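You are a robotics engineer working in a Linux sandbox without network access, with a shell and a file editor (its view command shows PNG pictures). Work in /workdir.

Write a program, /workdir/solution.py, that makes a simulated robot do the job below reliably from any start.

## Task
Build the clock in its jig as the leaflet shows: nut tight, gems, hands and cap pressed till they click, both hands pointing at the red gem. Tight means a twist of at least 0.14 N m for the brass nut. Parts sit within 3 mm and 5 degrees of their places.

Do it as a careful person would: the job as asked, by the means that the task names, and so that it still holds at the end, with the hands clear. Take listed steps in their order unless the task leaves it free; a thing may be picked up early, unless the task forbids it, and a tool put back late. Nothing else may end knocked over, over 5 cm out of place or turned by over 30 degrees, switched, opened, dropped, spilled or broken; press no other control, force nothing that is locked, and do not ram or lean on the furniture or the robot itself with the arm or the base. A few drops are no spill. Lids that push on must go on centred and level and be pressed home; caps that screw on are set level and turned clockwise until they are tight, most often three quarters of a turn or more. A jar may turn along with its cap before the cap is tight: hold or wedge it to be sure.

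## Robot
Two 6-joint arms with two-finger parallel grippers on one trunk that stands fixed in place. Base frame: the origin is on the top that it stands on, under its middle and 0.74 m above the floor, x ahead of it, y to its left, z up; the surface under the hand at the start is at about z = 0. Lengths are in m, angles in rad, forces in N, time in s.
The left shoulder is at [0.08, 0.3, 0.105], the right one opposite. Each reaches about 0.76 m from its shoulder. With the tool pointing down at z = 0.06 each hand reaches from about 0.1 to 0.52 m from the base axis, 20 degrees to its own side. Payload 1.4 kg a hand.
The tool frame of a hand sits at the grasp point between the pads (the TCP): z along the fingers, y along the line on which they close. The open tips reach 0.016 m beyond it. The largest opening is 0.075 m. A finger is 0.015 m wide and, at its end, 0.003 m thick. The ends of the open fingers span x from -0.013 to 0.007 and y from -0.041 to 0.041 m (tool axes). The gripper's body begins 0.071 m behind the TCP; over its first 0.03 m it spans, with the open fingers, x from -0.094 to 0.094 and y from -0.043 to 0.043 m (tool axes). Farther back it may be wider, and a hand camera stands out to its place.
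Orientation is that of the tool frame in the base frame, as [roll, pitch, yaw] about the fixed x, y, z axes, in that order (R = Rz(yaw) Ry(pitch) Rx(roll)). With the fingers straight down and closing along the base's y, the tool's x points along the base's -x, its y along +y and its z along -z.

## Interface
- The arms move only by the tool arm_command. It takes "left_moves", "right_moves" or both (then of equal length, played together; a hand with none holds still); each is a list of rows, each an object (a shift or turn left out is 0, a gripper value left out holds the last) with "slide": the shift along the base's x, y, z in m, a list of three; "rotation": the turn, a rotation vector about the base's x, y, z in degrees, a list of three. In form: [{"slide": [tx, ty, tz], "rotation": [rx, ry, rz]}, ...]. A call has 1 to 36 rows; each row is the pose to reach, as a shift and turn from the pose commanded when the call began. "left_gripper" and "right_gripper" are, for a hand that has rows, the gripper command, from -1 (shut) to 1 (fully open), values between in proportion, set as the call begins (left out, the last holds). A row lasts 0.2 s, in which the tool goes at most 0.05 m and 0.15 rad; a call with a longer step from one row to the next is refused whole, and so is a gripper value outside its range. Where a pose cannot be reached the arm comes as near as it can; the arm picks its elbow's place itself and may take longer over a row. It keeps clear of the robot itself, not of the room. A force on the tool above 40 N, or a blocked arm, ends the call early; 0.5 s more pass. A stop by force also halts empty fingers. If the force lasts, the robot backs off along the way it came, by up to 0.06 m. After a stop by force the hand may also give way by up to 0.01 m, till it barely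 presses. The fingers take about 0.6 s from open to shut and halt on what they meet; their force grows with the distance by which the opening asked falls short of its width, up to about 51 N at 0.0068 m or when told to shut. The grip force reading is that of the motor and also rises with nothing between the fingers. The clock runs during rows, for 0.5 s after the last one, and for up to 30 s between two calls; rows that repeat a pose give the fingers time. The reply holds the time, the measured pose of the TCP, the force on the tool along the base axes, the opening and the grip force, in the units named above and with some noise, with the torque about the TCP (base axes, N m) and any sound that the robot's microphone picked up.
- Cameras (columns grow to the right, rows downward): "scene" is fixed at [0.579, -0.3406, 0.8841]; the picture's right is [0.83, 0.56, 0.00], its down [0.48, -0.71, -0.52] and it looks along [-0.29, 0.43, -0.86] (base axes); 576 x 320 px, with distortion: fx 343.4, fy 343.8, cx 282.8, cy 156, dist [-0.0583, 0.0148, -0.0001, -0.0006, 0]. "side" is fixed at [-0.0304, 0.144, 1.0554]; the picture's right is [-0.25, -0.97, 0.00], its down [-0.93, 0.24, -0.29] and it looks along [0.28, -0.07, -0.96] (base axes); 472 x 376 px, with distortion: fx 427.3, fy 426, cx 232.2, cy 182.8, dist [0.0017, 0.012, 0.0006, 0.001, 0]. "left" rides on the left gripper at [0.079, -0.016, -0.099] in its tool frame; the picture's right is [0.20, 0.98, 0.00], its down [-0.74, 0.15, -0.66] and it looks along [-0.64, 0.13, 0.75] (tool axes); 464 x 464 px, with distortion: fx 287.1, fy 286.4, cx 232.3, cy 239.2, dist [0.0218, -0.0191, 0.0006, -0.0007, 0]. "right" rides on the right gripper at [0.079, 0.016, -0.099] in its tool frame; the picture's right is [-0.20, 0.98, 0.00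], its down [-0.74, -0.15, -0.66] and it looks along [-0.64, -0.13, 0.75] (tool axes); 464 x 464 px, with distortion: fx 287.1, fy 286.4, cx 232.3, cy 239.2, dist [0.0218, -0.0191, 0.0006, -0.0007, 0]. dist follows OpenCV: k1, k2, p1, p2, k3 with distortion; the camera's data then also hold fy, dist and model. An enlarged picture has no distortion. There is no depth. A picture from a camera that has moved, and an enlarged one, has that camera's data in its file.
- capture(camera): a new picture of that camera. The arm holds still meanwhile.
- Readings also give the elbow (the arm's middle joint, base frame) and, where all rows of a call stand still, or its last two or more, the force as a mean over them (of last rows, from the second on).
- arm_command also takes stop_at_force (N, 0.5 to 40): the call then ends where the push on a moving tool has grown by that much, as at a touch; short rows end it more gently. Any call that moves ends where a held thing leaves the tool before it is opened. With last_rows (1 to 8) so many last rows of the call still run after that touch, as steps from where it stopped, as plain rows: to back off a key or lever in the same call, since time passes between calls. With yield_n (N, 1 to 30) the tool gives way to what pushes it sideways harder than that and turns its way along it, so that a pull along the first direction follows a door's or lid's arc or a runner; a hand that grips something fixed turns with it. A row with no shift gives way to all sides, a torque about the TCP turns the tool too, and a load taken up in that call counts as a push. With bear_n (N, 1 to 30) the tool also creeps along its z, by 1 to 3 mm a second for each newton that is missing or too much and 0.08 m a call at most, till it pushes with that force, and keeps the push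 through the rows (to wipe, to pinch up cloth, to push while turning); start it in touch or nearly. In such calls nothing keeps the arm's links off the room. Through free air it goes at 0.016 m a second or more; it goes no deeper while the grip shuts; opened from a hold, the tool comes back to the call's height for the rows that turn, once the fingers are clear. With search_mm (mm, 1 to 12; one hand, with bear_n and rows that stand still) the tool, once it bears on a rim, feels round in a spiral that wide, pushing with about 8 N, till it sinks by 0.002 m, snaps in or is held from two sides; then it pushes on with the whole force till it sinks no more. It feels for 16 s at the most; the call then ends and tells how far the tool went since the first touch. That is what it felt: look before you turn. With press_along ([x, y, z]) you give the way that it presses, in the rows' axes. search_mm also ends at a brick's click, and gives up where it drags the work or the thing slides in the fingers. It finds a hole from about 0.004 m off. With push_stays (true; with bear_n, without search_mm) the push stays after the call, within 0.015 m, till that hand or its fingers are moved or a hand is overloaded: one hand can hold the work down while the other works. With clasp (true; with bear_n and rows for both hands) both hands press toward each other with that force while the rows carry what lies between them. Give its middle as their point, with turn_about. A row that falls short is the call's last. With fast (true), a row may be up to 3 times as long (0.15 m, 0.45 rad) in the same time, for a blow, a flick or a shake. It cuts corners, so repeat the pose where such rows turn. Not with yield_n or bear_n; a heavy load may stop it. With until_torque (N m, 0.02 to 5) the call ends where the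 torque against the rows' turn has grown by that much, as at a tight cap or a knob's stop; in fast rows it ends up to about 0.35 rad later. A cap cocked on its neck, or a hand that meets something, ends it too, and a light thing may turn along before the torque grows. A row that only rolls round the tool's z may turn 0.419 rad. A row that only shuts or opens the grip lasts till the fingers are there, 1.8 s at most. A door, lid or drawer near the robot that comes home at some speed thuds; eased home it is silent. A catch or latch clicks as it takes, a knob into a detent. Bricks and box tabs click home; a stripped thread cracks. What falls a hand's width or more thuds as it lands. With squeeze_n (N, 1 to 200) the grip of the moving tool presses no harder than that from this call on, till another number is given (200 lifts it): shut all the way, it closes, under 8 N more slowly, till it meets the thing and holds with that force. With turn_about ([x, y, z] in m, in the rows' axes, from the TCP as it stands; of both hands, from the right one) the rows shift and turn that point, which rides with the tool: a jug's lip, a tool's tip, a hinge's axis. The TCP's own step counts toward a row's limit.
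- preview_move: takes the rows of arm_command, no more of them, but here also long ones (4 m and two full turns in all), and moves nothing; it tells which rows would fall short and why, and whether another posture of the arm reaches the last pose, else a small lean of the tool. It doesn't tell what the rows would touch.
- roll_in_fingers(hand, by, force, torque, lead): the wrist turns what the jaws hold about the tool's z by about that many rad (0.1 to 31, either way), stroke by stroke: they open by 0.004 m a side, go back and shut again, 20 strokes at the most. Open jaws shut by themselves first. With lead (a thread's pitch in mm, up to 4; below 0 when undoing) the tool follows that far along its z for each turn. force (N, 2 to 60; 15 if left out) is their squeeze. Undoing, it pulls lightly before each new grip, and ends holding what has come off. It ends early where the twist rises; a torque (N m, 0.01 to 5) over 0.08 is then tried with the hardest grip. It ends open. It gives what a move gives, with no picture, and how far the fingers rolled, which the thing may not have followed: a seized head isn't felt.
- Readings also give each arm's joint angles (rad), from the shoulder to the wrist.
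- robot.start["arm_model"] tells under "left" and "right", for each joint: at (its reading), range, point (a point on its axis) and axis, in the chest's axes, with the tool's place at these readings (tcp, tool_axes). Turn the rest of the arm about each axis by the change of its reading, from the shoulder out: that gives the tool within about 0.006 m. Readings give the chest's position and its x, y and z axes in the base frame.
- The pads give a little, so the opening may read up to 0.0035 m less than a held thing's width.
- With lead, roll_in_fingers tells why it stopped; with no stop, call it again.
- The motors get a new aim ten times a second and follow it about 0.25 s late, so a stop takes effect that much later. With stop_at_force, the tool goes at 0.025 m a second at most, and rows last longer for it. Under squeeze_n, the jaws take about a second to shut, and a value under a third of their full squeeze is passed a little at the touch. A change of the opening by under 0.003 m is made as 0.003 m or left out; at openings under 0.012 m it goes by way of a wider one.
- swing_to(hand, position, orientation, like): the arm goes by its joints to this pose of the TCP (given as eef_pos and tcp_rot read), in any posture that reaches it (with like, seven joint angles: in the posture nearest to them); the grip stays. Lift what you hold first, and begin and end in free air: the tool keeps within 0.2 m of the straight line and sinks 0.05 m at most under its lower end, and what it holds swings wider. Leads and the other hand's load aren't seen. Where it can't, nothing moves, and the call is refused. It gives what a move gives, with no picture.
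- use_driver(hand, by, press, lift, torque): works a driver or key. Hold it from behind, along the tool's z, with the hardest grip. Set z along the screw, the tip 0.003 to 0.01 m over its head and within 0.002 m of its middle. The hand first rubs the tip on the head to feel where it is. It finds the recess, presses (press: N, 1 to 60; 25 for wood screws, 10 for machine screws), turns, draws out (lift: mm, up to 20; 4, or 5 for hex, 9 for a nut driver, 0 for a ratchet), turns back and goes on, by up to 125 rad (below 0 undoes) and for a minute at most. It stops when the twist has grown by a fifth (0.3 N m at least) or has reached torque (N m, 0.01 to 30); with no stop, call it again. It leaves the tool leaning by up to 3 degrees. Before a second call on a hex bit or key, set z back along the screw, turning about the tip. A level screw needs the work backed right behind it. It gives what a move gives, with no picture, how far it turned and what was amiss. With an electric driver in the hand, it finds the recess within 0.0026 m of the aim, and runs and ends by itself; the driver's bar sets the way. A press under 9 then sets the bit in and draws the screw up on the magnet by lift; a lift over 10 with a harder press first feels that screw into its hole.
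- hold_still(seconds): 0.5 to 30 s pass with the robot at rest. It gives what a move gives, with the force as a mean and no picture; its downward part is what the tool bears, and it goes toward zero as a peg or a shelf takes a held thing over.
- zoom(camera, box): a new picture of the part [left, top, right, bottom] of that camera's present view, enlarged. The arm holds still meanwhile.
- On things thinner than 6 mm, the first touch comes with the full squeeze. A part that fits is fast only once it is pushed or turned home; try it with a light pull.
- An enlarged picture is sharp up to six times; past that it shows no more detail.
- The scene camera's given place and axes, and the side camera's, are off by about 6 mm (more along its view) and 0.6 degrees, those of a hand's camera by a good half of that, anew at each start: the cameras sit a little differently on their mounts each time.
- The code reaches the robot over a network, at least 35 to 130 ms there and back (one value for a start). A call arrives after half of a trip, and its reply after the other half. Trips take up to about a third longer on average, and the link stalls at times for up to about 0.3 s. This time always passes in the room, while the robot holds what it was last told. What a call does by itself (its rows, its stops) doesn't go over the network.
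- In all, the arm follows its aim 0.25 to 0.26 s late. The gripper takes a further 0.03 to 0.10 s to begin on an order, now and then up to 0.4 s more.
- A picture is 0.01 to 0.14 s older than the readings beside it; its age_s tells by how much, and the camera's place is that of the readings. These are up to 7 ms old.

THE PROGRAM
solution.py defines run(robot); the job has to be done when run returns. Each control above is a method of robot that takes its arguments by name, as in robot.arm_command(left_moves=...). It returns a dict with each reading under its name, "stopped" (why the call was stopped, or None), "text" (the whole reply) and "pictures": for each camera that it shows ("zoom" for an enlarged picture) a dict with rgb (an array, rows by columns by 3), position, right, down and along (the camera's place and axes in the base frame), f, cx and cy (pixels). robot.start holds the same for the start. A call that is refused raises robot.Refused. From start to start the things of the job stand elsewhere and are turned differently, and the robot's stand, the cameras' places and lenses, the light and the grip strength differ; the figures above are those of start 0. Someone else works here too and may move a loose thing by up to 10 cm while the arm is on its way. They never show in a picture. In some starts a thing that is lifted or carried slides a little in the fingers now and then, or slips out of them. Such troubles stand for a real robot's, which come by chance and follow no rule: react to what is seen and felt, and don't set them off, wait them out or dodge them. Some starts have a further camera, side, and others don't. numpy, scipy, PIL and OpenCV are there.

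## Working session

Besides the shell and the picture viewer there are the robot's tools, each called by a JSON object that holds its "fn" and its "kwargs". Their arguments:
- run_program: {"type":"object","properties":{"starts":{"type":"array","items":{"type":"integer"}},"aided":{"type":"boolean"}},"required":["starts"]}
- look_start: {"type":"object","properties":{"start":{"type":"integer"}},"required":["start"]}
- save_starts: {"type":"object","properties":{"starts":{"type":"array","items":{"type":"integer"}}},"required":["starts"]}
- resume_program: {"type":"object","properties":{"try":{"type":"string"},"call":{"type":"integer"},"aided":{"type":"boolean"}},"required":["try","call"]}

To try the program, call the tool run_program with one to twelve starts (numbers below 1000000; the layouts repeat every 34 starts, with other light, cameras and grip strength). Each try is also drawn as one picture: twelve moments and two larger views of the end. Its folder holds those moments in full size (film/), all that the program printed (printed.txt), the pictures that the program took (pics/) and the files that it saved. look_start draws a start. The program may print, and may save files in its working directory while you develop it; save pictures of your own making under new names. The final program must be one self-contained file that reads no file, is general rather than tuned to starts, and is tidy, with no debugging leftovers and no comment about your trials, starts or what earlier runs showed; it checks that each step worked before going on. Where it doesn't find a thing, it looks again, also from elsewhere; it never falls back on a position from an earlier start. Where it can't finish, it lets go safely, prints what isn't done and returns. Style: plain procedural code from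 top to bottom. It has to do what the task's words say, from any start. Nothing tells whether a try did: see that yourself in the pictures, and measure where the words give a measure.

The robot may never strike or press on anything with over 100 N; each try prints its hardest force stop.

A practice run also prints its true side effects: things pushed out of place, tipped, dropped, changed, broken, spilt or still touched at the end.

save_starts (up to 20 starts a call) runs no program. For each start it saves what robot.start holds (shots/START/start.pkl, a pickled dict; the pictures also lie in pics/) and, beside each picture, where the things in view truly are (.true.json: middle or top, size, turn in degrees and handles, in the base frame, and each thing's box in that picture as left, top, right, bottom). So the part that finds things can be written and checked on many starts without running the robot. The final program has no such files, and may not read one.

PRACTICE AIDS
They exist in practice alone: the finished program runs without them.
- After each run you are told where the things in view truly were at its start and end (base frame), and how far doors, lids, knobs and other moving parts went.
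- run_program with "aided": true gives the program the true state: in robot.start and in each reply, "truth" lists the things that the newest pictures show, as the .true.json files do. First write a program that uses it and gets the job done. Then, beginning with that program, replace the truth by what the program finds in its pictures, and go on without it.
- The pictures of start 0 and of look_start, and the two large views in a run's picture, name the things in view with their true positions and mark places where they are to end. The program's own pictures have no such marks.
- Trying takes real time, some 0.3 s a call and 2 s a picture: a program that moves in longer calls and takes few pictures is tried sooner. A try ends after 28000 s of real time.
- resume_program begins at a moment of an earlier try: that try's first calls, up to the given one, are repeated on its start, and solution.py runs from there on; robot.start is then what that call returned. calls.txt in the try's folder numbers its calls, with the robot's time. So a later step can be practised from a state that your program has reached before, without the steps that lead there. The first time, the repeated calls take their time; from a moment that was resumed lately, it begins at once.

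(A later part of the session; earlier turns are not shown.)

{"fn": "run_program", "kwargs": {"starts": [3,4,10,14,15,16,17,25,28,31,9,30], "aided": true}}

```text
start 3: the program crashed; ended at 1276 s after 592 calls; force stops 0; side effects: none; picture: runs/033_start3/film.png
truly, at the start (base frame, m): clock movement middle [0.485, 0.277, 0.027], turned 20.0 degrees; rubber washer middle [0.429, 0.036, 0.02], turned -92.0 degrees; clock dial middle [0.383, 0.532, 0.032], turned -97.0 degrees; steel washer middle [0.427, -0.014, 0.019], turned -92.0 degrees; brass nut middle [0.425, -0.064, 0.022], turned -92.0 degrees; hour hand middle [0.489, 0.021, 0.022], turned 178.0 degrees; minute hand middle [0.484, -0.089, 0.022], turned 178.0 degrees; centre cap middle [0.404, -0.176, 0.006], turned -19.0 degrees; green gem middle [0.292, 0.015, 0.017], turned -90.0 degrees; pink gem middle [0.365, -0.06, 0.008], turned -90.0 degrees; blue gem middle [0.137, 0.131, 0.008], turned -143.0 degrees; green gem middle [0.272, -0.152, 0.009], turned 118.0 degrees; pink gem middle [0.12, -0.01, 0.009], turned 163.0 degrees; blue gem middle [0.469, 0.099, 0.009], turned 16.0 degrees; green gem middle [0.24, -0.094, 0.009], turned 36.0 degrees; pink gem middle [0.204, 0.203, 0.009], turned -54.0 degrees
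truly, at the end (base frame, m): clock movement middle [0.331, 0.229, 0.047], turned -90.0 degrees; rubber washer middle [0.338, 0.229, 0.038], turned -56.0 degrees; clock dial middle [0.338, 0.229, 0.042], turned -90.0 degrees; steel washer middle [0.338, 0.229, 0.045], turned -103.0 degrees; brass nut middle [0.337, 0.229, 0.05], turned -87.0 degrees; hour hand middle [0.489, 0.021, 0.022], turned 177.0 degrees; minute hand middle [0.483, -0.089, 0.022], turned 177.0 degrees; centre cap middle [0.404, -0.176, 0.006], turned -19.0 degrees; green gem middle [0.271, 0.266, 0.049], turned -44.0 degrees; pink gem middle [0.371, -0.058, 0.009], turned -127.0 degrees; blue gem middle [0.337, 0.305, 0.05], turned 37.0 degrees; green gem middle [0.3, 0.163, 0.049], turned 95.0 degrees; pink gem middle [0.12, -0.01, 0.009], turned 163.0 degrees; blue gem middle [0.262, 0.228, 0.049], turned -87.0 degrees; green gem middle [0.266, 0.03, 0.02], turned 74.0 degrees; pink gem middle [0.204, 0.203, 0.009], turned -54.0 degrees
looking round: the left hand does not get to its aim
Traceback (most recent call last):
  File "solution.py", line 2154, in run
    do(left_to_do[0])
    ~~^^^^^^^^^^^^^^^
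  File "solution.py", line 2126, in do
    install(item, step_for(item))
    ~~~~~~~^^^^^^^^^^^^^^^^^^^^^^
  File "solution.py", line 1857, in install
    return set_in(holding["left"] or holding["right"] or fetch(kind, step), step)
                                                         ~~~~~^^^^^^^^^^^^
  File "solution.py", line 1576, in fetch
    lay_down(held)
    ~~~~~~~~^^^^^^
  File "solution.py", line 2222, in lay_down
    if t and thing.kind in TUMBLING and centre(thing)[2]>.014 and t['name'].split()[-1]==thing.kind.split()[-1] and .001<t['foot_top_z'][0]<.0105 and t['foot_top_z'][0]!=.008: log('ANOMALY sunk'); raise SystemError('sunk')
                                                                                                                                                                                                     ^^^^^^^^^^^^^^^^^^^^^^^^^
SystemError: sunk

start 4: the program ran to its end; ended at 1449 s after 790 calls; force stops 0; side effects: none; picture: runs/033_start4/film.png
truly, at the start (base frame, m): clock movement middle [0.233, 0.482, 0.027], turned -136.0 degrees; rubber washer middle [0.422, 0.065, 0.02], turned -90.0 degrees; clock dial middle [0.422, 0.475, 0.032], turned -90.0 degrees; steel washer middle [0.422, 0.015, 0.019], turned -90.0 degrees; brass nut middle [0.422, -0.035, 0.022], turned -90.0 degrees; hour hand middle [0.482, 0.052, 0.022], turned 180.0 degrees; minute hand middle [0.482, -0.058, 0.022], turned -180.0 degrees; centre cap middle [0.409, -0.172, 0.006], turned 13.0 degrees; green gem middle [0.292, 0.015, 0.017], turned -90.0 degrees; pink gem middle [0.332, -0.025, 0.017], turned -90.0 degrees; blue gem middle [0.211, 0.143, 0.008], turned 106.0 degrees; green gem middle [0.14, 0.006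, 0.008], turned 132.0 degrees; pink gem middle [0.116, -0.1, 0.008], turned 98.0 degrees; blue gem middle [0.469, 0.165, 0.009], turned 163.0 degrees; green gem middle [0.252, -0.025, 0.017], turned -90.0 degrees; pink gem middle [0.292, 0.055, 0.017], turned -90.0 degrees
truly, at the end (base frame, m): clock movement middle [0.331, 0.23, 0.047], turned -90.0 degrees; rubber washer middle [0.337, 0.23, 0.038], turned -73.0 degrees; clock dial middle [0.337, 0.229, 0.042], turned -89.0 degrees; steel washer middle [0.337, 0.23, 0.045], turned -154.0 degrees; brass nut middle [0.337, 0.23, 0.05], turned -68.0 degrees; hour hand middle [0.355, 0.23, 0.058], turned -89.0 degrees; minute hand middle [0.365, 0.23, 0.066], turned -89.0 degrees; centre cap middle [0.337, 0.23, 0.076], turned -63.0 degrees; green gem middle [0.271, 0.266, 0.049], turned -87.0 degrees; pink gem middle [0.376, 0.164, 0.049], turned -54.0 degrees; blue gem middle [0.336, 0.305, 0.049], turned 157.0 degrees; green gem middle [0.404, 0.192, 0.049], turned 154.0 degrees; pink gem middle [0.402, 0.268, 0.049], turned -104.0 degrees; blue gem middle [0.261, 0.228, 0.049], turned 54.0 degrees; green gem middle [0.374, 0.296, 0.049], turned -30.0 degrees; pink gem middle [0.298, 0.294, 0.049], turned -55.0 degrees
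The clock is built.

start 10: the program crashed; ended at 3526 s after 1298 calls; force stops 0; side effects: none; picture: runs/033_start10/film.png
truly, at the start (base frame, m): clock movement middle [0.166, 0.488, 0.027], turned 120.0 degrees; rubber washer middle [0.422, 0.165, 0.02], turned -90.0 degrees; clock dial middle [0.387, 0.599, 0.032], turned -101.0 degrees; steel washer middle [0.422, 0.115, 0.019], turned -90.0 degrees; brass nut middle [0.422, 0.065, 0.022], turned -90.0 degrees; hour hand middle [0.482, 0.152, 0.022], turned 180.0 degrees; minute hand middle [0.482, 0.042, 0.022], turned -180.0 degrees; centre cap middle [0.438, -0.054, 0.006], turned 88.0 degrees; green gem middle [0.204, 0.158, 0.008], turned -155.0 degrees; pink gem middle [0.372, 0.087, 0.008], turned -35.0 degrees; blue gem middle [0.252, 0.155, 0.017], turned -90.0 degrees; green gem middle [0.367, -0.018, 0.008], turned 81.0 degrees; pink gem middle [0.206, -0.002, 0.009], turned 62.0 degrees; blue gem middle [0.332, 0.115, 0.017], turned -90.0 degrees; green gem middle [0.096, 0.04, 0.009], turned 59.0 degrees; pink gem middle [0.189, 0.298, 0.009], turned 90.0 degrees
truly, at the end (base frame, m): clock movement middle [0.331, 0.329, 0.047], turned -91.0 degrees; rubber washer middle [0.337, 0.33, 0.038], turned -71.0 degrees; clock dial middle [0.337, 0.329, 0.042], turned -90.0 degrees; steel washer middle [0.338, 0.33, 0.045], turned -43.0 degrees; brass nut middle [0.337, 0.329, 0.05], turned -46.0 degrees; hour hand middle [0.485, 0.152, 0.022], turned 179.0 degrees; minute hand middle [0.484, 0.042, 0.022], turned 180.0 degrees; centre cap middle [0.438, -0.054, 0.006], turned 88.0 degrees; green gem middle [0.204, 0.158, 0.008], turned -155.0 degrees;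 pink gem middle [0.372, 0.087, 0.008], turned -35.0 degrees; blue gem middle [0.337, 0.253, 0.049], turned -58.0 degrees; green gem middle [0.367, -0.018, 0.008], turned 81.0 degrees; pink gem middle [0.206, -0.002, 0.009], turned 62.0 degrees; blue gem middle [0.338, 0.405, 0.049], turned -40.0 degrees; green gem middle [0.096, 0.04, 0.009], turned 59.0 degrees; pink gem middle [0.189, 0.298, 0.009], turned 90.0 degrees
blue gem: the blue gem could not be gripped
Traceback (most recent call last):
  File "solution.py", line 2154, in run
    do(left_to_do[0])
    ~~^^^^^^^^^^^^^^^
  File "solution.py", line 2126, in do
    install(item, step_for(item))
    ~~~~~~~^^^^^^^^^^^^^^^^^^^^^^
  File "solution.py", line 1857, in install
    return set_in(holding["left"] or holding["right"] or fetch(kind, step), step)
                                                         ~~~~~^^^^^^^^^^^^
  File "solution.py", line 1563, in fetch
    find_another(kinds)
    ~~~~~~~~~~~~^^^^^^^
  File "solution.py", line 1549, in find_another
    if search(kinds, near, surveyed if "movement" in kinds else ()):
       ~~~~~~^^^^^^^^^^^^^^^^^^^^^^^^^^^^^^^^^^^^^^^^^^^^^^^^^^^^^^
  File "solution.py", line 1152, in search
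    views = list(filter(None, [look_from_above(hand, spot)]))
                               ~~~~~~~~~~~~~~~^^^^^^^^^^^^
  File "solution.py", line 1128, in look_from_above
    travel(hand, T)
    ~~~~~~^^^^^^^^^
  File "solution.py", line 747, in travel
    follow(hand, joint_way(hand, best[1]) or [T])
    ~~~~~~^^^^^^^^^^^^^^^^^^^^^^^^^^^^^^^^^^^^^^^
  File "solution.py", line 308, in follow
    reply = command(hand, [difference(T, way[first]) for T in way[first + 1:first + 37]], **options)
  File "solution.py", line 288, in command
    reply = call("arm_command", **{hand + "_moves": as_rows(steps)}, **options)
  File "solution.py", line 2212, in call
    r=call2(control,**a); LAST[0]=r; return r
  File "solution.py", line 2176, in call
    if time.time()-T1[0]>globals().get('LIMIT',4200): log('TIMEOUT'); raise SystemError('out of real time')
                                                                      ^^^^^^^^^^^^^^^^^^^^^^^^^^^^^^^^^^^^^
SystemError: out of real time

start 14: the program crashed; ended at 3774 s after 1525 calls; force stops 0; side effects: none; picture: runs/033_start14/film.png
truly, at the start (base frame, m): clock movement middle [0.135, 0.194, 0.027], turned -179.0 degrees; rubber washer middle [0.41, -0.051, 0.02], turned -88.0 degrees; clock dial middle [0.384, 0.398, 0.032], turned -121.0 degrees; steel washer middle [0.412, -0.101, 0.019], turned -88.0 degrees; brass nut middle [0.414, -0.151, 0.022], turned -88.0 degrees; hour hand middle [0.471, -0.062, 0.022], turned -178.0 degrees; minute hand middle [0.475, -0.171, 0.022], turned -178.0 degrees; centre cap middle [0.382, -0.187, 0.006], turned 75.0 degrees; green gem middle [0.292, -0.085, 0.017], turned -90.0 degrees; pink gem middle [0.332, -0.125, 0.017], turned -90.0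 degrees; blue gem middle [0.098, 0.053, 0.008], turned 115.0 degrees; green gem middle [0.202, -0.137, 0.008], turned -21.0 degrees; pink gem middle [0.212, -0.187, 0.009], turned -162.0 degrees; blue gem middle [0.38, -0.066, 0.009], turned 88.0 degrees; green gem middle [0.11, -0.017, 0.009], turned 35.0 degrees; pink gem middle [0.199, 0.007, 0.009], turned 94.0 degrees
truly, at the end (base frame, m): clock movement middle [0.331, 0.131, 0.047], turned -90.0 degrees; rubber washer middle [0.337, 0.132, 0.038], turned -94.0 degrees; clock dial middle [0.337, 0.132, 0.042], turned -92.0 degrees; steel washer middle [0.337, 0.131, 0.045], turned 73.0 degrees; brass nut middle [0.337, 0.131, 0.05], turned -31.0 degrees; hour hand middle [0.47, -0.06, 0.022], turned -178.0 degrees; minute hand middle [0.473, -0.17, 0.022], turned -178.0 degrees; centre cap middle [0.382, -0.187, 0.006], turned 75.0 degrees; green gem middle [0.297, 0.067, 0.049], turned 11.0 degrees; pink gem middle [0.27, 0.096, 0.049], turned -172.0 degrees; blue gem middle [0.261, 0.134, 0.049], turned 66.0 degrees; green gem middle [0.402, 0.091, 0.049], turned -53.0 degrees; pink gem middle [0.212, -0.187, 0.009], turned -162.0 degrees; blue gem middle [0.34, 0.208, 0.049], turned 84.0 degrees; green gem middle [0.273, 0.172, 0.049], turned 87.0 degrees; pink gem middle [0.404, 0.167, 0.049], turned 140.0 degrees
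blue gem: something is in the way of the left hand
blue gem: something is in the way of the left hand
pink gem: no pink gem was found
pink gem: no pink gem was found
Traceback (most recent call last):
  File "solution.py", line 2154, in run
    do(left_to_do[0])
    ~~^^^^^^^^^^^^^^^
  File "solution.py", line 2126, in do
    install(item, step_for(item))
    ~~~~~~~^^^^^^^^^^^^^^^^^^^^^^
  File "solution.py", line 1857, in install
    return set_in(holding["left"] or holding["right"] or fetch(kind, step), step)
                                                         ~~~~~^^^^^^^^^^^^
  File "solution.py", line 1563, in fetch
    find_another(kinds)
    ~~~~~~~~~~~~^^^^^^^
  File "solution.py", line 1549, in find_another
    if search(kinds, near, surveyed if "movement" in kinds else ()):
       ~~~~~~^^^^^^^^^^^^^^^^^^^^^^^^^^^^^^^^^^^^^^^^^^^^^^^^^^^^^^
  File "solution.py", line 1152, in search
    views = list(filter(None, [look_from_above(hand, spot)]))
                               ~~~~~~~~~~~~~~~^^^^^^^^^^^^
  File "solution.py", line 1128, in look_from_above
    travel(hand, T)
    ~~~~~~^^^^^^^^^
  File "solution.py", line 747, in travel
    follow(hand, joint_way(hand, best[1]) or [T])
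    ~~~~~~^^^^^^^^^^^^^^^^^^^^^^^^^^^^^^^^^^^^^^^
  File "solution.py", line 308, in follow
    reply = command(hand, [difference(T, way[first]) for T in way[first + 1:first + 37]], **options)
  File "solution.py", line 288, in command
    reply = call("arm_command", **{hand + "_moves": as_rows(steps)}, **options)
  File "solution.py", line 2212, in call
    r=call2(control,**a); LAST[0]=r; return r
  File "solution.py", line 2176, in call
    if time.time()-T1[0]>globals().get('LIMIT',4200): log('TIMEOUT'); raise SystemError('out of real time')
                                                                      ^^^^^^^^^^^^^^^^^^^^^^^^^^^^^^^^^^^^^
SystemError: out of real time

start 15: the program crashed; ended at 859 s after 444 calls; force stops 0; side effects: none; picture: runs/033_start15/film.png
truly, at the start (base frame, m): clock movement middle [0.234, 0.5, 0.027], turned -128.0 degrees; rubber washer middle [0.424, 0.136, 0.02], turned -86.0 degrees; clock dial middle [0.417, 0.601, 0.032], turned -101.0 degrees; steel washer middle [0.427, 0.086, 0.019], turned -86.0 degrees; brass nut middle [0.43, 0.036, 0.022], turned -86.0 degrees; hour hand middle [0.485, 0.127, 0.022], turned -176.0 degrees; minute hand middle [0.492, 0.018, 0.022], turned -176.0 degrees; centre cap middle [0.379, 0.027, 0.006], turned -99.0 degrees; green gem middle [0.292, 0.115, 0.017], turned -90.0 degrees; pink gem middle [0.332, 0.075, 0.017], turned -90.0 degrees; blue gem middle [0.163, 0.241, 0.008], turned 172.0 degrees; green gem middle [0.283, -0.068, 0.008], turned 108.0 degrees; pink gem middle [0.203, -0.064, 0.008], turned -86.0 degrees; blue gem middle [0.332, 0.115, 0.017], turned -90.0 degrees; green gem middle [0.164, 0.028, 0.009], turned 80.0 degrees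; pink gem middle [0.143, 0.289, 0.009], turned -112.0 degrees
truly, at the end (base frame, m): clock movement middle [0.331, 0.33, 0.047], turned -92.0 degrees; rubber washer middle [0.337, 0.331, 0.038], turned -73.0 degrees; clock dial middle [0.337, 0.331, 0.042], turned -92.0 degrees; steel washer middle [0.337, 0.329, 0.045], turned 109.0 degrees; brass nut middle [0.337, 0.33, 0.05], turned -134.0 degrees; hour hand middle [0.487, 0.128, 0.022], turned -177.0 degrees; minute hand middle [0.493, 0.018, 0.022], turned -177.0 degrees; centre cap middle [0.379, 0.027, 0.006], turned -99.0 degrees; green gem middle [0.293, 0.117, 0.017], turned -91.0 degrees; pink gem middle [0.333, 0.076, 0.017], turned -91.0 degrees; blue gem middle [0.274, 0.053, 0.02], turned 83.0 degrees; green gem middle [0.283, -0.068, 0.008], turned 108.0 degrees; pink gem middle [0.203, -0.064, 0.008], turned -86.0 degrees; blue gem middle [0.261, 0.333, 0.049], turned -55.0 degrees; green gem middle [0.164, 0.028, 0.009], turned 80.0 degrees; pink gem middle [0.143, 0.289, 0.009], turned -112.0 degrees
Traceback (most recent call last):
  File "solution.py", line 2154, in run
    do(left_to_do[0])
    ~~^^^^^^^^^^^^^^^
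  File "solution.py", line 2126, in do
    install(item, step_for(item))
    ~~~~~~~^^^^^^^^^^^^^^^^^^^^^^
  File "solution.py", line 1857, in install
    return set_in(holding["left"] or holding["right"] or fetch(kind, step), step)
                                                         ~~~~~^^^^^^^^^^^^
  File "solution.py", line 1576, in fetch
    lay_down(held)
    ~~~~~~~~^^^^^^
  File "solution.py", line 2222, in lay_down
    if t and thing.kind in TUMBLING and centre(thing)[2]>.014 and t['name'].split()[-1]==thing.kind.split()[-1] and .001<t['foot_top_z'][0]<.0105 and t['foot_top_z'][0]!=.008: log('ANOMALY sunk'); raise SystemError('sunk')
                                                                                                                                                                                                     ^^^^^^^^^^^^^^^^^^^^^^^^^
SystemError: sunk

start 16: the program crashed; ended at 749 s after 364 calls; force stops 0; side effects: none; picture: runs/033_start16/film.png
truly, at the start (base frame, m): clock movement middle [0.178, 0.168, 0.027], turned 27.0 degrees; rubber washer middle [0.422, 0.015, 0.02], turned -90.0 degrees; clock dial middle [0.34, 0.478, 0.032], turned -116.0 degrees; steel washer middle [0.422, -0.035, 0.019], turned -90.0 degrees; brass nut middle [0.422, -0.085, 0.022], turned -90.0 degrees; hour hand middle [0.482, 0.002, 0.022], turned 180.0 degrees; minute hand middle [0.482, -0.108, 0.022], turned -180.0 degrees; centre cap middle [0.385, -0.213, 0.006], turned -88.0 degrees; green gem middle [0.292, -0.035, 0.017], turned -90.0 degrees; pink gem middle [0.332, -0.075, 0.017], turned -90.0 degrees; blue gem middle [0.227, 0.073, 0.008], turned 82.0 degrees; green gem middle [0.186, -0.149,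 0.008], turned 107.0 degrees; pink gem middle [0.243, -0.2, 0.008], turned -24.0 degrees; blue gem middle [0.332, -0.035, 0.017], turned -90.0 degrees; green gem middle [0.087, -0.004, 0.009], turned 113.0 degrees; pink gem middle [0.239, 0.057, 0.008], turned 171.0 degrees
truly, at the end (base frame, m): clock movement middle [0.331, 0.18, 0.047], turned -91.0 degrees; rubber washer middle [0.338, 0.18, 0.038], turned -101.0 degrees; clock dial middle [0.337, 0.18, 0.042], turned -91.0 degrees; steel washer middle [0.337, 0.18, 0.045], turned -143.0 degrees; brass nut middle [0.337, 0.18, 0.05], turned 1.0 degrees; hour hand middle [0.484, 0.002, 0.022], turned 179.0 degrees; minute hand middle [0.483, -0.108, 0.022], turned 180.0 degrees; centre cap middle [0.385, -0.213, 0.006], turned -88.0 degrees; green gem middle [0.292, -0.036, 0.017], turned -90.0 degrees; pink gem middle [0.332, -0.076, 0.017], turned -90.0 degrees; blue gem middle [0.272, -0.014, 0.02], turned 15.0 degrees; green gem middle [0.186, -0.149, 0.008], turned 107.0 degrees; pink gem middle [0.243, -0.2, 0.008], turned -24.0 degrees; blue gem middle [0.338, 0.256, 0.049], turned -143.0 degrees; green gem middle [0.087, -0.004, 0.009], turned 113.0 degrees; pink gem middle [0.239, 0.057, 0.008], turned 170.0 degrees
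movement: stopped in row 12 (left hand): the held thing left the tool; the commanded pose is now the measured one
nut: the nut does not go over the shaft
Traceback (most recent call last):
  File "solution.py", line 2154, in run
    do(left_to_do[0])
    ~~^^^^^^^^^^^^^^^
  File "solution.py", line 2126, in do
    install(item, step_for(item))
    ~~~~~~~^^^^^^^^^^^^^^^^^^^^^^
  File "solution.py", line 1857, in install
    return set_in(holding["left"] or holding["right"] or fetch(kind, step), step)
                                                         ~~~~~^^^^^^^^^^^^
  File "solution.py", line 1576, in fetch
    lay_down(held)
    ~~~~~~~~^^^^^^
  File "solution.py", line 2222, in lay_down
    if t and thing.kind in TUMBLING and centre(thing)[2]>.014 and t['name'].split()[-1]==thing.kind.split()[-1] and .001<t['foot_top_z'][0]<.0105 and t['foot_top_z'][0]!=.008: log('ANOMALY sunk'); raise SystemError('sunk')
                                                                                                                                                                                                     ^^^^^^^^^^^^^^^^^^^^^^^^^
SystemError: sunk

start 17: the program crashed; ended at 3484 s after 1562 calls; force stops 0; side effects: clock gem is still touched; picture: runs/033_start17/film.png
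truly, at the start (base frame, m): clock movement middle [0.196, 0.402, 0.027], turned 128.0 degrees; rubber washer middle [0.422, 0.165, 0.02], turned -90.0 degrees; clock dial middle [0.344, 0.59, 0.032], turned -118.0 degrees; steel washer middle [0.422, 0.115, 0.019], turned -90.0 degrees; brass nut middle [0.422, 0.065, 0.022], turned -90.0 degrees; hour hand middle [0.482, 0.152, 0.022], turned 180.0 degrees; minute hand middle [0.482, 0.042, 0.022], turned -180.0 degrees; centre cap middle [0.37, 0.015, 0.006], turned 105.0 degrees; green gem middle [0.292, 0.115, 0.017], turned -90.0 degrees; pink gem middle [0.332, 0.075, 0.017], turned -90.0 degrees; blue gem middle [0.206, 0.24, 0.008], turned -57.0 degrees; green gem middle [0.186, 0.005, 0.008], turned 3.0 degrees; pink gem middle [0.121, 0.183, 0.008], turned 102.0 degrees; blue gem middle [0.332, 0.115, 0.017], turned -90.0 degrees; green gem middle [0.111, 0.091, 0.009], turned 77.0 degrees; pink gem middle [0.178, 0.121, 0.009], turned -36.0 degrees
truly, at the end (base frame, m): clock movement middle [0.33, 0.33, 0.047], turned -90.0 degrees; rubber washer middle [0.337, 0.33, 0.038], turned -63.0 degrees; clock dial middle [0.336, 0.33, 0.042], turned -91.0 degrees; steel washer middle [0.336, 0.329, 0.045], turned -25.0 degrees; brass nut middle [0.336, 0.33, 0.05], turned -151.0 degrees; hour hand middle [0.483, 0.152, 0.022], turned 180.0 degrees; minute hand middle [0.483, 0.042, 0.022], turned 180.0 degrees; centre cap middle [0.37, 0.015, 0.006], turned 105.0 degrees; green gem middle [0.297, 0.265, 0.049], turned -58.0 degrees; pink gem middle [0.27, 0.293, 0.049], turned -60.0 degrees; blue gem middle [0.337, 0.406, 0.049], turned 34.0 degrees; green gem middle [0.271, 0.369, 0.049], turned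 29.0 degrees; pink gem middle [0.121, 0.183, 0.008], turned 102.0 degrees; blue gem middle [0.335, 0.254, 0.049], turned -68.0 degrees; green gem middle [0.402, 0.291, 0.049], turned 152.0 degrees; pink gem middle [0.178, 0.121, 0.009], turned -36.0 degrees
red gem: the red gem does not find its way in
green gem: the green gem could not be gripped
Traceback (most recent call last):
  File "solution.py", line 2154, in run
    do(left_to_do[0])
    ~~^^^^^^^^^^^^^^^
  File "solution.py", line 2126, in do
    install(item, step_for(item))
    ~~~~~~~^^^^^^^^^^^^^^^^^^^^^^
  File "solution.py", line 1857, in install
    return set_in(holding["left"] or holding["right"] or fetch(kind, step), step)
  File "solution.py", line 1838, in set_in
    step.lower(held, step)
    ~~~~~~~~~~^^^^^^^^^^^^
  File "solution.py", line 1714, in press_in
    press(hand, PUSH)
    ~~~~~^^^^^^^^^^^^
  File "solution.py", line 1376, in press
    command(hand, STILL * (4 if search else rows), bear_n=force, press_along=[0, 0, -1], **options)
    ~~~~~~~^^^^^^^^^^^^^^^^^^^^^^^^^^^^^^^^^^^^^^^^^^^^^^^^^^^^^^^^^^^^^^^^^^^^^^^^^^^^^^^^^^^^^^^^
  File "solution.py", line 288, in command
    reply = call("arm_command", **{hand + "_moves": as_rows(steps)}, **options)
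  File "solution.py", line 2212, in call
    r=call2(control,**a); LAST[0]=r; return r
  File "solution.py", line 2176, in call
    if time.time()-T1[0]>globals().get('LIMIT',4200): log('TIMEOUT'); raise SystemError('out of real time')
                                                                      ^^^^^^^^^^^^^^^^^^^^^^^^^^^^^^^^^^^^^
SystemError: out of real time

start 25: the program crashed; ended at 2726 s after 1185 calls; force stops 0; side effects: none; picture: runs/033_start25/film.png
truly, at the start (base frame, m): clock movement middle [0.215, 0.437, 0.027], turned -13.0 degrees; rubber washer middle [0.412, 0.051, 0.02], turned -87.0 degrees; clock dial middle [0.385, 0.483, 0.032], turned -85.0 degrees; steel washer middle [0.414, 0.001, 0.019], turned -87.0 degrees; brass nut middle [0.417, -0.049, 0.022], turned -87.0 degrees; hour hand middle [0.472, 0.041, 0.022], turned -177.0 degrees; minute hand middle [0.478, -0.069, 0.022], turned -177.0 degrees; centre cap middle [0.395, -0.174, 0.006], turned 134.0 degrees; green gem middle [0.292, 0.015, 0.017], turned -90.0 degrees; pink gem middle [0.23, -0.141, 0.008], turned 114.0 degrees; blue gem middle [0.252, 0.055, 0.017], turned -90.0 degrees; green gem middle [0.384, -0.072, 0.008], turned 107.0 degrees; pink gem middle [0.243, -0.124, 0.008], turned 25.0 degrees; blue gem middle [0.332, 0.015, 0.017], turned -90.0 degrees; green gem middle [0.273, -0.128, 0.008], turned -6.0 degrees; pink gem middle [0.051, 0.133, 0.009], turned -78.0 degrees
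truly, at the end (base frame, m): clock movement middle [0.331, 0.23, 0.047], turned -91.0 degrees; rubber washer middle [0.337, 0.23, 0.038], turned 57.0 degrees; clock dial middle [0.337, 0.231, 0.042], turned -91.0 degrees; steel washer middle [0.337, 0.23, 0.045], turned -137.0 degrees; brass nut middle [0.337, 0.23, 0.05], turned -55.0 degrees; hour hand middle [0.474, 0.041, 0.022], turned -177.0 degrees; minute hand middle [0.479, -0.069, 0.022], turned -177.0 degrees; centre cap middle [0.395, -0.174, 0.006], turned 134.0 degrees; green gem middle [0.298, 0.165, 0.049], turned -75.0 degrees; pink gem middle [0.23, -0.141, 0.008], turned 114.0 degrees; blue gem middle [0.261, 0.232, 0.049], turned -70.0 degrees; green gem middle [0.278, 0.035, 0.02], turned 41.0 degrees; pink gem middle [0.243, -0.124, 0.008], turned 25.0 degrees; blue gem middle [0.336, 0.155, 0.049], turned -91.0 degrees; green gem middle [0.317, 0.033, 0.02], turned -140.0 degrees; pink gem middle [0.051, 0.133, 0.009], turned -78.0 degrees
movement: something is in the way of the left hand
movement: something is in the way of the left hand
movement: something is in the way of the left hand
movement: the left hand does not get to its aim
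red gem: the red gem does not find its way in
red gem: the red gem does not find its way in
red gem: the red gem does not find its way in
blue gem: the blue gem does not find its way in
green gem: the green gem does not find its way in
green gem: stopped in row 10 (right hand): the held thing left the tool; the commanded pose is now the measured one
green gem: the green gem could not be gripped
green gem: something is in the way of the right hand
green gem: the gem cannot reach its seat as it is held
green gem: something is in the way of the left hand
Stopped, because the green gem could not be set in.
Traceback (most recent call last):
  File "solution.py", line 2160, in run
    clear_hands()
    ~~~~~~~~~~~^^
  File "solution.py", line 2139, in clear_hands
    lay_down(holding[hand])
    ~~~~~~~~^^^^^^^^^^^^^^^
  File "solution.py", line 2222, in lay_down
    if t and thing.kind in TUMBLING and centre(thing)[2]>.014 and t['name'].split()[-1]==thing.kind.split()[-1] and .001<t['foot_top_z'][0]<.0105 and t['foot_top_z'][0]!=.008: log('ANOMALY sunk'); raise SystemError('sunk')
                                                                                                                                                                                                     ^^^^^^^^^^^^^^^^^^^^^^^^^
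SystemError: sunk

start 28: the program crashed; ended at 898 s after 523 calls; force stops 0; side effects: none; picture: runs/033_start28/film.png
truly, at the start (base frame, m): clock movement middle [0.168, 0.13, 0.027], turned 62.0 degrees; rubber washer middle [0.422, 0.015, 0.02], turned -90.0 degrees; clock dial middle [0.386, 0.418, 0.032], turned -58.0 degrees; steel washer middle [0.422, -0.035, 0.019], turned -90.0 degrees; brass nut middle [0.422, -0.085, 0.022], turned -90.0 degrees; hour hand middle [0.482, 0.002, 0.022], turned 180.0 degrees; minute hand middle [0.482, -0.108, 0.022], turned -180.0 degrees; centre cap middle [0.408, -0.213, 0.006], turned -7.0 degrees; green gem middle [0.285, -0.034, 0.017], turned -89.0 degrees; pink gem middle [0.326, -0.074, 0.017], turned -89.0 degrees; blue gem middle [0.256, 0.06, 0.008], turned -133.0 degrees; green gem middle [0.183, -0.059, 0.008], turned -16.0 degrees; pink gem middle [0.201, -0.069, 0.009], turned -72.0 degrees; blue gem middle [0.325, -0.034, 0.017], turned -89.0 degrees; green gem middle [0.135, -0.089, 0.009], turned -170.0 degrees; pink gem middle [0.302, 0.067, 0.009], turned 56.0 degrees
truly, at the end (base frame, m): clock movement middle [0.331, 0.18, 0.047], turned -91.0 degrees; rubber washer middle [0.337, 0.181, 0.038], turned 36.0 degrees; clock dial middle [0.337, 0.18, 0.042], turned -92.0 degrees; steel washer middle [0.338, 0.18, 0.045], turned 22.0 degrees; brass nut middle [0.337, 0.18, 0.05], turned -89.0 degrees; hour hand middle [0.485, 0.0, 0.022], turned 180.0 degrees; minute hand middle [0.485, -0.11, 0.022], turned 180.0 degrees; centre cap middle [0.408, -0.213, 0.006], turned -7.0 degrees; green gem middle [0.377, 0.245, 0.049], turned -29.0 degrees; pink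 gem middle [0.329, -0.074, 0.017], turned -89.0 degrees; blue gem middle [0.34, 0.256, 0.049], turned -166.0 degrees; green gem middle [0.183, -0.059, 0.008], turned -16.0 degrees; pink gem middle [0.304, -0.016, 0.02], turned 42.0 degrees; blue gem middle [0.261, 0.183, 0.049], turned -4.0 degrees; green gem middle [0.297, 0.116, 0.049], turned -146.0 degrees; pink gem middle [0.302, 0.067, 0.009], turned 56.0 degrees
Traceback (most recent call last):
  File "solution.py", line 2154, in run
    do(left_to_do[0])
    ~~^^^^^^^^^^^^^^^
  File "solution.py", line 2126, in do
    install(item, step_for(item))
    ~~~~~~~^^^^^^^^^^^^^^^^^^^^^^
  File "solution.py", line 1857, in install
    return set_in(holding["left"] or holding["right"] or fetch(kind, step), step)
                                                         ~~~~~^^^^^^^^^^^^
  File "solution.py", line 1576, in fetch
    lay_down(held)
    ~~~~~~~~^^^^^^
  File "solution.py", line 2222, in lay_down
    if t and thing.kind in TUMBLING and centre(thing)[2]>.014 and t['name'].split()[-1]==thing.kind.split()[-1] and .001<t['foot_top_z'][0]<.0105 and t['foot_top_z'][0]!=.008: log('ANOMALY sunk'); raise SystemError('sunk')
                                                                                                                                                                                                     ^^^^^^^^^^^^^^^^^^^^^^^^^
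SystemError: sunk

start 31: the program crashed; ended at 1524 s after 787 calls; force stops 0; side effects: none; picture: runs/033_start31/film.png
truly, at the start (base frame, m): clock movement middle [0.195, 0.36, 0.027], turned 67.0 degrees; rubber washer middle [0.423, -0.004, 0.02], turned -92.0 degrees; clock dial middle [0.365, 0.394, 0.032], turned -102.0 degrees; steel washer middle [0.422, -0.054, 0.019], turned -92.0 degrees; brass nut middle [0.42, -0.104, 0.022], turned -92.0 degrees; hour hand middle [0.483, -0.019, 0.022], turned 178.0 degrees; minute hand middle [0.48, -0.129, 0.022], turned 178.0 degrees; centre cap middle [0.44, -0.142, 0.014], turned -13.0 degrees; green gem middle [0.292, -0.035, 0.017], turned -90.0 degrees; pink gem middle [0.332, -0.075, 0.017], turned -90.0 degrees; blue gem middle [0.17, 0.057, 0.008], turned -48.0 degrees; green gem middle [0.265, -0.196, 0.008], turned 44.0 degrees; pink gem middle [0.093, 0.026, 0.008], turned -111.0 degrees; blue gem middle [0.332, -0.035, 0.017], turned -90.0 degrees; green gem middle [0.252, -0.075, 0.017], turned -90.0 degrees; pink gem middle [0.309, 0.072, 0.008], turned 180.0 degrees
truly, at the end (base frame, m): clock movement middle [0.33, 0.179, 0.047], turned -90.0 degrees; rubber washer middle [0.337, 0.179, 0.038], turned -78.0 degrees; clock dial middle [0.337, 0.179, 0.042], turned -89.0 degrees; brass nut middle [0.336, 0.179, 0.05], turned -77.0 degrees; hour hand middle [0.483, -0.019, 0.022], turned 179.0 degrees; minute hand middle [0.48, -0.129, 0.022], turned 179.0 degrees; centre cap middle [0.44, -0.142, 0.014], turned -13.0 degrees; green gem middle [0.27, 0.216, 0.049], turned 11.0 degrees; pink gem middle [0.402, 0.217, 0.049], turned -42.0 degrees; blue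 gem middle [0.261, 0.178, 0.049], turned -3.0 degrees; green gem middle [0.403, 0.141, 0.049], turned 149.0 degrees; pink gem middle [0.274, -0.014, 0.02], turned 65.0 degrees; blue gem middle [0.336, 0.255, 0.049], turned -148.0 degrees; green gem middle [0.299, 0.112, 0.049], turned -161.0 degrees; blue gem middle [0.337, 0.103, 0.049], turned 129.0 degrees; green gem middle [0.374, 0.245, 0.049], turned -177.0 degrees
looking round: the left hand does not get to its aim
Traceback (most recent call last):
  File "solution.py", line 2154, in run
    do(left_to_do[0])
    ~~^^^^^^^^^^^^^^^
  File "solution.py", line 2126, in do
    install(item, step_for(item))
    ~~~~~~~^^^^^^^^^^^^^^^^^^^^^^
  File "solution.py", line 1857, in install
    return set_in(holding["left"] or holding["right"] or fetch(kind, step), step)
                                                         ~~~~~^^^^^^^^^^^^
  File "solution.py", line 1576, in fetch
    lay_down(held)
    ~~~~~~~~^^^^^^
  File "solution.py", line 2222, in lay_down
    if t and thing.kind in TUMBLING and centre(thing)[2]>.014 and t['name'].split()[-1]==thing.kind.split()[-1] and .001<t['foot_top_z'][0]<.0105 and t['foot_top_z'][0]!=.008: log('ANOMALY sunk'); raise SystemError('sunk')
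                                                                                                                                                                                                     ^^^^^^^^^^^^^^^^^^^^^^^^^
SystemError: sunk

start 9: the program crashed; ended at 1978 s after 1122 calls; force stops 0; side effects: none; picture: runs/033_start9/film.png
truly, at the start (base frame, m): clock movement middle [0.144, 0.133, 0.027], turned 125.0 degrees; rubber washer middle [0.407, -0.094, 0.02], turned -81.0 degrees; clock dial middle [0.302, 0.401, 0.032], turned -67.0 degrees; steel washer middle [0.415, -0.143, 0.019], turned -81.0 degrees; brass nut middle [0.423, -0.192, 0.022], turned -81.0 degrees; hour hand middle [0.469, -0.097, 0.022], turned -171.0 degrees; minute hand middle [0.485, -0.206, 0.022], turned -171.0 degrees; centre cap middle [0.398, -0.279, 0.006], turned 83.0 degrees; green gem middle [0.191, -0.089, 0.008], turned -38.0 degrees; pink gem middle [0.332, -0.125, 0.017], turned -90.0 degrees; blue gem middle [0.133, 0.006, 0.008], turned -49.0 degrees; green gem middle [0.152, -0.089, 0.009], turned 90.0 degrees; pink gem middle [0.215, -0.216, 0.009], turned -174.0 degrees; blue gem middle [0.332, -0.085, 0.017], turned -90.0 degrees; green gem middle [0.171, -0.164, 0.009], turned 78.0 degrees; pink gem middle [0.207, -0.001, 0.009], turned 90.0 degrees
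truly, at the end (base frame, m): clock movement middle [0.332, 0.129, 0.047], turned -90.0 degrees; clock dial middle [0.338, 0.129, 0.042], turned -90.0 degrees; steel washer middle [0.338, 0.13, 0.045], turned -91.0 degrees; brass nut middle [0.338, 0.129, 0.05], turned -26.0 degrees; hour hand middle [0.355, 0.129, 0.058], turned -90.0 degrees; minute hand middle [0.365, 0.13, 0.066], turned -89.0 degrees; centre cap middle [0.311, -0.065, 0.018], turned 47.0 degrees; green gem middle [0.3, 0.064, 0.049], turned -143.0 degrees; pink gem middle [0.272, 0.091, 0.049], turned -70.0 degrees; blue gem middle [0.337, 0.205, 0.049], turned 10.0 degrees; green gem middle [0.272, 0.167, 0.049], turned 40.0 degrees; pink gem middle [0.376, 0.064, 0.049], turned 176.0 degrees; blue gem middle [0.262, 0.129, 0.049], turned -65.0 degrees; green gem middle [0.404, 0.092, 0.049], turned 122.0 degrees; pink gem middle [0.299, 0.195, 0.049], turned 119.0 degrees; blue gem middle [0.338, 0.053, 0.049], turned -39.0 degrees
red gem: the red gem does not find its way in
red gem: the red gem does not find its way in
blue gem: the blue gem cannot reach its seat as it is held
blue gem: the blue gem cannot reach its seat as it is held
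green gem: the green gem does not find its way in
green gem: the green gem does not find its way in
green gem: the green gem does not find its way in
pink gem: the pink gem does not find its way in
pink gem: the pink gem does not find its way in
pink gem: the pink gem does not find its way in
pink gem: the pink gem does not find its way in
Traceback (most recent call last):
  File "solution.py", line 2154, in run
    do(left_to_do[0])
    ~~^^^^^^^^^^^^^^^
  File "solution.py", line 2126, in do
    install(item, step_for(item))
    ~~~~~~~^^^^^^^^^^^^^^^^^^^^^^
  File "solution.py", line 1857, in install
    return set_in(holding["left"] or holding["right"] or fetch(kind, step), step)
                                                         ~~~~~^^^^^^^^^^^^
  File "solution.py", line 1576, in fetch
    lay_down(held)
    ~~~~~~~~^^^^^^
  File "solution.py", line 2222, in lay_down
    if t and thing.kind in TUMBLING and centre(thing)[2]>.014 and t['name'].split()[-1]==thing.kind.split()[-1] and .001<t['foot_top_z'][0]<.0105 and t['foot_top_z'][0]!=.008: log('ANOMALY sunk'); raise SystemError('sunk')
                                                                                                                                                                                                     ^^^^^^^^^^^^^^^^^^^^^^^^^
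SystemError: sunk

start 30: the program crashed; ended at 2529 s after 1131 calls; force stops 0; side effects: none; picture: runs/033_start30/film.png
truly, at the start (base frame, m): clock movement middle [0.198, 0.387, 0.027], turned 8.0 degrees; rubber washer middle [0.424, 0.061, 0.02], turned -88.0 degrees; clock dial middle [0.431, 0.457, 0.032], turned -89.0 degrees; steel washer middle [0.425, 0.011, 0.019], turned -88.0 degrees; brass nut middle [0.427, -0.039, 0.022], turned -88.0 degrees; hour hand middle [0.484, 0.05, 0.022], turned -178.0 degrees; minute hand middle [0.488, -0.06, 0.022], turned -178.0 degrees; centre cap middle [0.398, -0.146, 0.006], turned 174.0 degrees; green gem middle [0.292, 0.015, 0.017], turned -90.0 degrees; pink gem middle [0.332, -0.025, 0.017], turned -90.0 degrees; blue gem middle [0.24, 0.098, 0.008], turned -55.0 degrees; green gem middle [0.175, -0.021, 0.008], turned 149.0 degrees; pink gem middle [0.116, -0.001, 0.008], turned 113.0 degrees; blue gem middle [0.332, 0.015, 0.017], turned -90.0 degrees; green gem middle [0.368, -0.092, 0.009], turned 153.0 degrees; pink gem middle [0.109, 0.2, 0.009], turned 90.0 degrees
truly, at the end (base frame, m): clock movement middle [0.332, 0.229, 0.047], turned -90.0 degrees; rubber washer middle [0.338, 0.23, 0.038], turned -139.0 degrees; clock dial middle [0.338, 0.23, 0.042], turned -90.0 degrees; steel washer middle [0.338, 0.228, 0.045], turned 119.0 degrees; brass nut middle [0.338, 0.229, 0.05], turned -100.0 degrees; hour hand middle [0.485, 0.05, 0.022], turned -177.0 degrees; minute hand middle [0.489, -0.06, 0.022], turned -178.0 degrees; centre cap middle [0.398, -0.146, 0.006], turned 174.0 degrees; green gem middle [0.273, 0.268, 0.049], turned -41.0 degrees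; pink gem middle [0.301, 0.296, 0.049], turned 53.0 degrees; blue gem middle [0.338, 0.154, 0.049], turned -1.0 degrees; green gem middle [0.3, 0.164, 0.049], turned 160.0 degrees; pink gem middle [0.139, -0.076, -0.009], turned -176.0 degrees; blue gem middle [0.262, 0.23, 0.049], turned 4.0 degrees; green gem middle [0.404, 0.191, 0.049], turned -171.0 degrees; pink gem middle [0.404, 0.267, 0.049], turned 15.0 degrees
pink gem: stopped in row 5 (left hand): the held thing left the tool; the commanded pose is now the measured one
pink gem: no pink gem was found
looking round: the right hand does not get to its aim
pink gem: no pink gem was found
Traceback (most recent call last):
  File "solution.py", line 2154, in run
    do(left_to_do[0])
    ~~^^^^^^^^^^^^^^^
  File "solution.py", line 2126, in do
    install(item, step_for(item))
    ~~~~~~~^^^^^^^^^^^^^^^^^^^^^^
  File "solution.py", line 1857, in install
    return set_in(holding["left"] or holding["right"] or fetch(kind, step), step)
                                                         ~~~~~^^^^^^^^^^^^
  File "solution.py", line 1570, in fetch
    held = pick_up(thing, pick, step)
  File "solution.py", line 1458, in pick_up
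    look_for(thing, 0.12)
    ~~~~~~~~^^^^^^^^^^^^^
  File "solution.py", line 1412, in look_for
    search([thing.kind, "gem"] if thing.kind in GEMS else [thing.kind], centre(thing), within=within)
    ~~~~~~^^^^^^^^^^^^^^^^^^^^^^^^^^^^^^^^^^^^^^^^^^^^^^^^^^^^^^^^^^^^^^^^^^^^^^^^^^^^^^^^^^^^^^^^^^^
  File "solution.py", line 1152, in search
    views = list(filter(None, [look_from_above(hand, spot)]))
                               ~~~~~~~~~~~~~~~^^^^^^^^^^^^
  File "solution.py", line 1134, in look_from_above
    return take(hand)
  File "solution.py", line 814, in take
    picture = call("capture", camera=hand)["pictures"][hand] if box is None else call("zoom", camera=hand, box=box)["pictures"]["zoom"]
              ~~~~^^^^^^^^^^^^^^^^^^^^^^^^
  File "solution.py", line 2212, in call
    r=call2(control,**a); LAST[0]=r; return r
  File "solution.py", line 2176, in call
    if time.time()-T1[0]>globals().get('LIMIT',4200): log('TIMEOUT'); raise SystemError('out of real time')
                                                                      ^^^^^^^^^^^^^^^^^^^^^^^^^^^^^^^^^^^^^
SystemError: out of real time
```

```bash
cd /workdir && grep -h -E "RESULT (.* gem|gem|cap)" runs/033_*/log.txt | sed -E 's/\[[0-9]+ [0-9]+s\] RESULT //' | cut -c1-110; grep -h " laid " runs/033_*/log.txt | cut -c1-150 | head -12; cat lg.sh
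```

```text
gem (274.5 58.2 22.7 y-138.1 t116.8) None
blue gem (254.2 -70.0 22.8 y-23.4 t118.2) ('blue gem', 116, [0.008, 0.032])
blue gem (253.5 -149.1 24.0 y-101.1 t131.9) ('blue gem', 90, [0.011, 0.029])
blue gem (253.1 -152.4 16.1 y74.5 t29.4) ('blue gem', 31, [0.008, 0.032])
pink gem (252.9 -69.5 16.1 y142.0 t30.8) None
pink gem (293.1 -66.0 16.0 y-13.9 t1.4) None
pink gem (254.2 -108.4 16.0 y112.9 t1.3) None
gem (278.1 50.3 23.1 y-121.3 t120.9) None
gem (319.3 51.6 19.9 y-162.7 t86.5) ('pink gem', 0, [0.008, 0.026])
blue gem (278.0 54.5 16.1 y-50.2 t30.0) ('blue gem', 30, [0.007, 0.033])
blue gem (268.0 -20.3 23.0 y-122.1 t120.5) ('blue gem', 118, [0.007, 0.034])
blue gem (267.9 54.2 20.0 y116.3 t88.5) ('blue gem', 90, [0.012, 0.028])
blue gem (309.1 51.9 16.0 y-14.3 t30.3) ('blue gem', 31, [0.008, 0.032])
green gem (272.3 55.5 16.1 y101.6 t29.9) None
red gem (264.6 -53.3 20.3 y-40.0 t92.3) None
red gem (262.1 -50.2 16.0 y95.2 t32.8) None
red gem (303.8 28.1 16.0 y-0.8 t0.9) ('green gem', 0, [0.008, 0.026])
green gem (265.0 25.9 20.3 y66.8 t89.7) None
gem (314.0 22.2 24.1 y-84.3 t133.9) ('green gem', 90, [0.011, 0.029])
green gem (305.7 28.7 16.1 y-73.1 t30.5) ('green gem', 31, [0.007, 0.033])
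green gem (298.1 -14.4 22.6 y-72.9 t112.6) ('pink gem', 116, [0.007, 0.034])
green gem (274.9 31.4 16.1 y153.5 t31.4) ('green gem', 31, [0.007, 0.033])
pink gem (271.7 31.2 16.0 y-146.1 t0.3) ('pink gem', 0, [0.012, 0.029])
green gem (270.6 -25.1 16.0 y-9.4 t0.7) ('green gem', 0, [0.012, 0.029])
pink gem (267.1 -23.9 16.1 y16.1 t30.5) ('pink gem', 31, [0.007, 0.033])
gem (280.3 31.1 22.8 y-41.9 t118.1) ('green gem', 0, [0.008, 0.026])
red gem (318.0 -49.9 16.1 y4.7 t31.9) ('pink gem', 0, [0.008, 0.026])
cap (278.7 33.9 13.3 y10.3 t11.6) ('centre cap', 0, [0.012, 0.024])
red gem (276.5 -79.2 16.0 y3.8 t1.5) None
blue gem (280.0 -84.5 16.1 y23.6 t30.9) ('blue gem', 31, [0.008, 0.032])
green gem (273.8 -77.2 16.1 y141.2 t4.6) ('green gem', 1, [0.012, 0.029])
pink gem (274.7 -77.5 16.0 y-52.4 t0.3) None
pink gem (315.7 -79.6 16.0 y-68.8 t0.5) None
pink gem (273.6 -80.4 16.0 y59.6 t1.0) ('pink gem', 0, [0.012, 0.029])
cap (277.0 -79.4 21.7 y-19.2 t121.7) ('centre cap', 121, [0.008, 0.03])
cap (318.2 -85.8 18.5 y51.7 t88.5) ('centre cap', 88, [0.009, 0.027])
[367 1705s] laid r[0.9, -0.4, -0.2] s[1.5, 1.6, 2.0] (275.6 57.9 25.5 y128.7 t115.8) [-0.7, 0.3, 3.0]
[690 2272s] laid r[0.2, 0.8, -0.1] s[-0.9, 0.9, 0.7] (256.3 -70.4 21.3 y112.3 t115.8) [0.8, -0.5, 3.2]
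[717 2339s] laid r[0.3, -0.0, -0.1] s[0.7, -0.8, -0.5] (256.5 -153.2 19.1 y82.9 t89.5) [0.1, -0.5, 1.3]
[738 2383s] laid r[0.2, -0.1, 0.0] s[0.1, -0.2, -1.7] (253.7 -151.1 14.4 y65.9 t32.7) [-0.9, -0.7, 4.9]
[968 2881s] laid r[0.4, 0.8, -0.3] s[-1.5, 0.6, -0.8] (254.1 -69.9 14.7 y126.2 t30.4) [0.0, -0.7, 2.8]
[985 2919s] laid r[0.5, 0.0, 0.1] s[-0.3, 3.2, -2.6] (294.6 -65.5 13.6 y49.6 t0.7) [-0.2, -0.6, 4.4]
[1004 2956s] laid r[0.0, 0.0, 0.3] s[0.3, 0.4, -2.9] (254.7 -108.7 13.5 y-179.6 t0.8) [1.9, -1.5, 7.5]
[380 1547s] laid r[0.5, 0.0, -0.0] s[1.7, 1.6, 2.2] (275.6 54.0 23.7 y-1.9 t117.9) [-1.4, 0.9, 3.1]
[400 1584s] laid r[0.3, 0.2, -0.0] s[0.4, 0.1, 0.5] (319.9 51.6 20.3 y-152.7 t88.6) [-1.6, 0.6, 3.8]
[441 1645s] laid r[0.6, -0.7, 0.0] s[4.3, 1.5, 0.6] (279.9 55.2 17.2 y62.1 t28.9) [-0.7, -0.7, 3.1]
[361 1495s] laid r[0.0, 0.2, -0.5] s[-0.9, 0.1, 2.4] (269.7 -22.8 25.3 y-58.7 t117.6) [0.7, 2.0, 4.1]
[392 1507s] laid r[0.3, 0.2, -0.1] s[-0.1, 1.4, -0.4] (269.5 55.7 19.4 y-26.3 t89.5) [1.0, -1.4, 5.7]
#!/bin/bash
# lg.sh run from to [width]: log lines between two call numbers
awk -v a=$2 -v b=$3 '{n=substr($1,2)+0; if(n>=a&&n<=b) print}' runs/$1/log.txt | sed "s/; the commanded pose is now the measured one//g; s/, 'stopped in row [0-9]* ([a-z]* hand)': '[^']*'//; s/'press_along': \[0, 0, -1\]//; s/, /,/g" | cut -c1-${4:-170}
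```

```bash
cd /workdir && grep -n -E "CHECKPOINT" runs/033_start10/log.txt | tail -3; grep -E "plan|inspect|gap|arrived|TROUBLE|things|search" runs/033_start10/log.txt | awk -F'[][ ]' '$2>345' | cut -c1-190 | head -24
```

```text
135:[303 1535s] CHECKPOINT red gem
154:[324 1599s] CHECKPOINT blue gem
172:[348 1667s] CHECKPOINT blue gem
[348 1669s] plan gem (380.7 7.3 13.2 y177.8 t179.9) left (379.5 15.0 18.9 y99.2 t140.0) lean -140.0 direct False rough False 4.76 gap 31.0
[352 1676s] inspect left gem (380.2 4.3 13.7 y175.2 t178.6) q 0.7 s 0.91 moved [-0.5, -3.1, 0.5] sunk -0.46
[353 1677s] things 23
[359 1685s] arrived True r[0.2, 0.4, -0.0] s[-1.8, 0.4, -0.2]
[360 1688s] gap gem 7 15.1
[361 1689s] gap gem 200 14.8
[370 1709s] inspect left gem (274.5 58.2 23.1 y-138.1 t116.8) q 0.77 s 0.95 moved [-1.1, 0.4, -2.5] sunk -0.31
[370 1710s] plan gem (274.5 58.2 22.7 y-138.1 t116.8) left (281.1 64.4 32.2 y43.5 t153.2) lean -90.0 direct False rough False 3.51 gap 31.0
[373 1715s] inspect left gem (274.2 56.3 21.0 y-149.3 t113.7) q 0.68 s 0.9 moved [-0.3, -1.9, -1.6] sunk 1.55
[373 1716s] plan gem (274.2 56.3 22.5 y-149.3 t113.7) left (282.3 64.1 30.8 y43.8 t141.3) lean -75.0 direct False rough False 2.78 gap 31.0
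[376 1722s] inspect failed gem None
[377 1726s] inspect failed gem None
[379 1731s] search ['gem', 'gem'] [280.0, 53.1, 12.0] 1 [('gem', '(272.8 57.2 22.8 y-135.0 t117.7)')]
[379 1732s] plan gem (272.8 57.2 22.8 y-135.0 t117.7) left (280.6 64.9 31.0 y45.0 t142.3) lean -80.0 direct False rough False 3.52 gap 31.0
[381 1739s] inspect failed gem None
[382 1742s] inspect failed gem None
[384 1747s] search ['gem', 'gem'] [280.0, 53.1, 12.0] 1 []
[386 1750s] search ['gem', 'gem'] [240.0, 93.1, 12.0] 1 []
[388 1752s] search ['gem', 'gem'] [360.0, 13.1, 0.0] 1 []
[390 1755s] search ['gem', 'gem'] [160.0, 53.1, 0.0] 1 []
[392 1758s] search ['gem', 'gem'] [240.0, 173.1, 12.0] 1 []
[394 1762s] search ['blue gem', 'gem'] [240.0, 293.1, 0.0] 1 []
[396 1767s] search ['blue gem', 'gem'] [160.0, 293.1, 0.0] 1 []
[398 1773s] search ['blue gem', 'gem'] [200.0, 213.1, 0.0] 1 []
```

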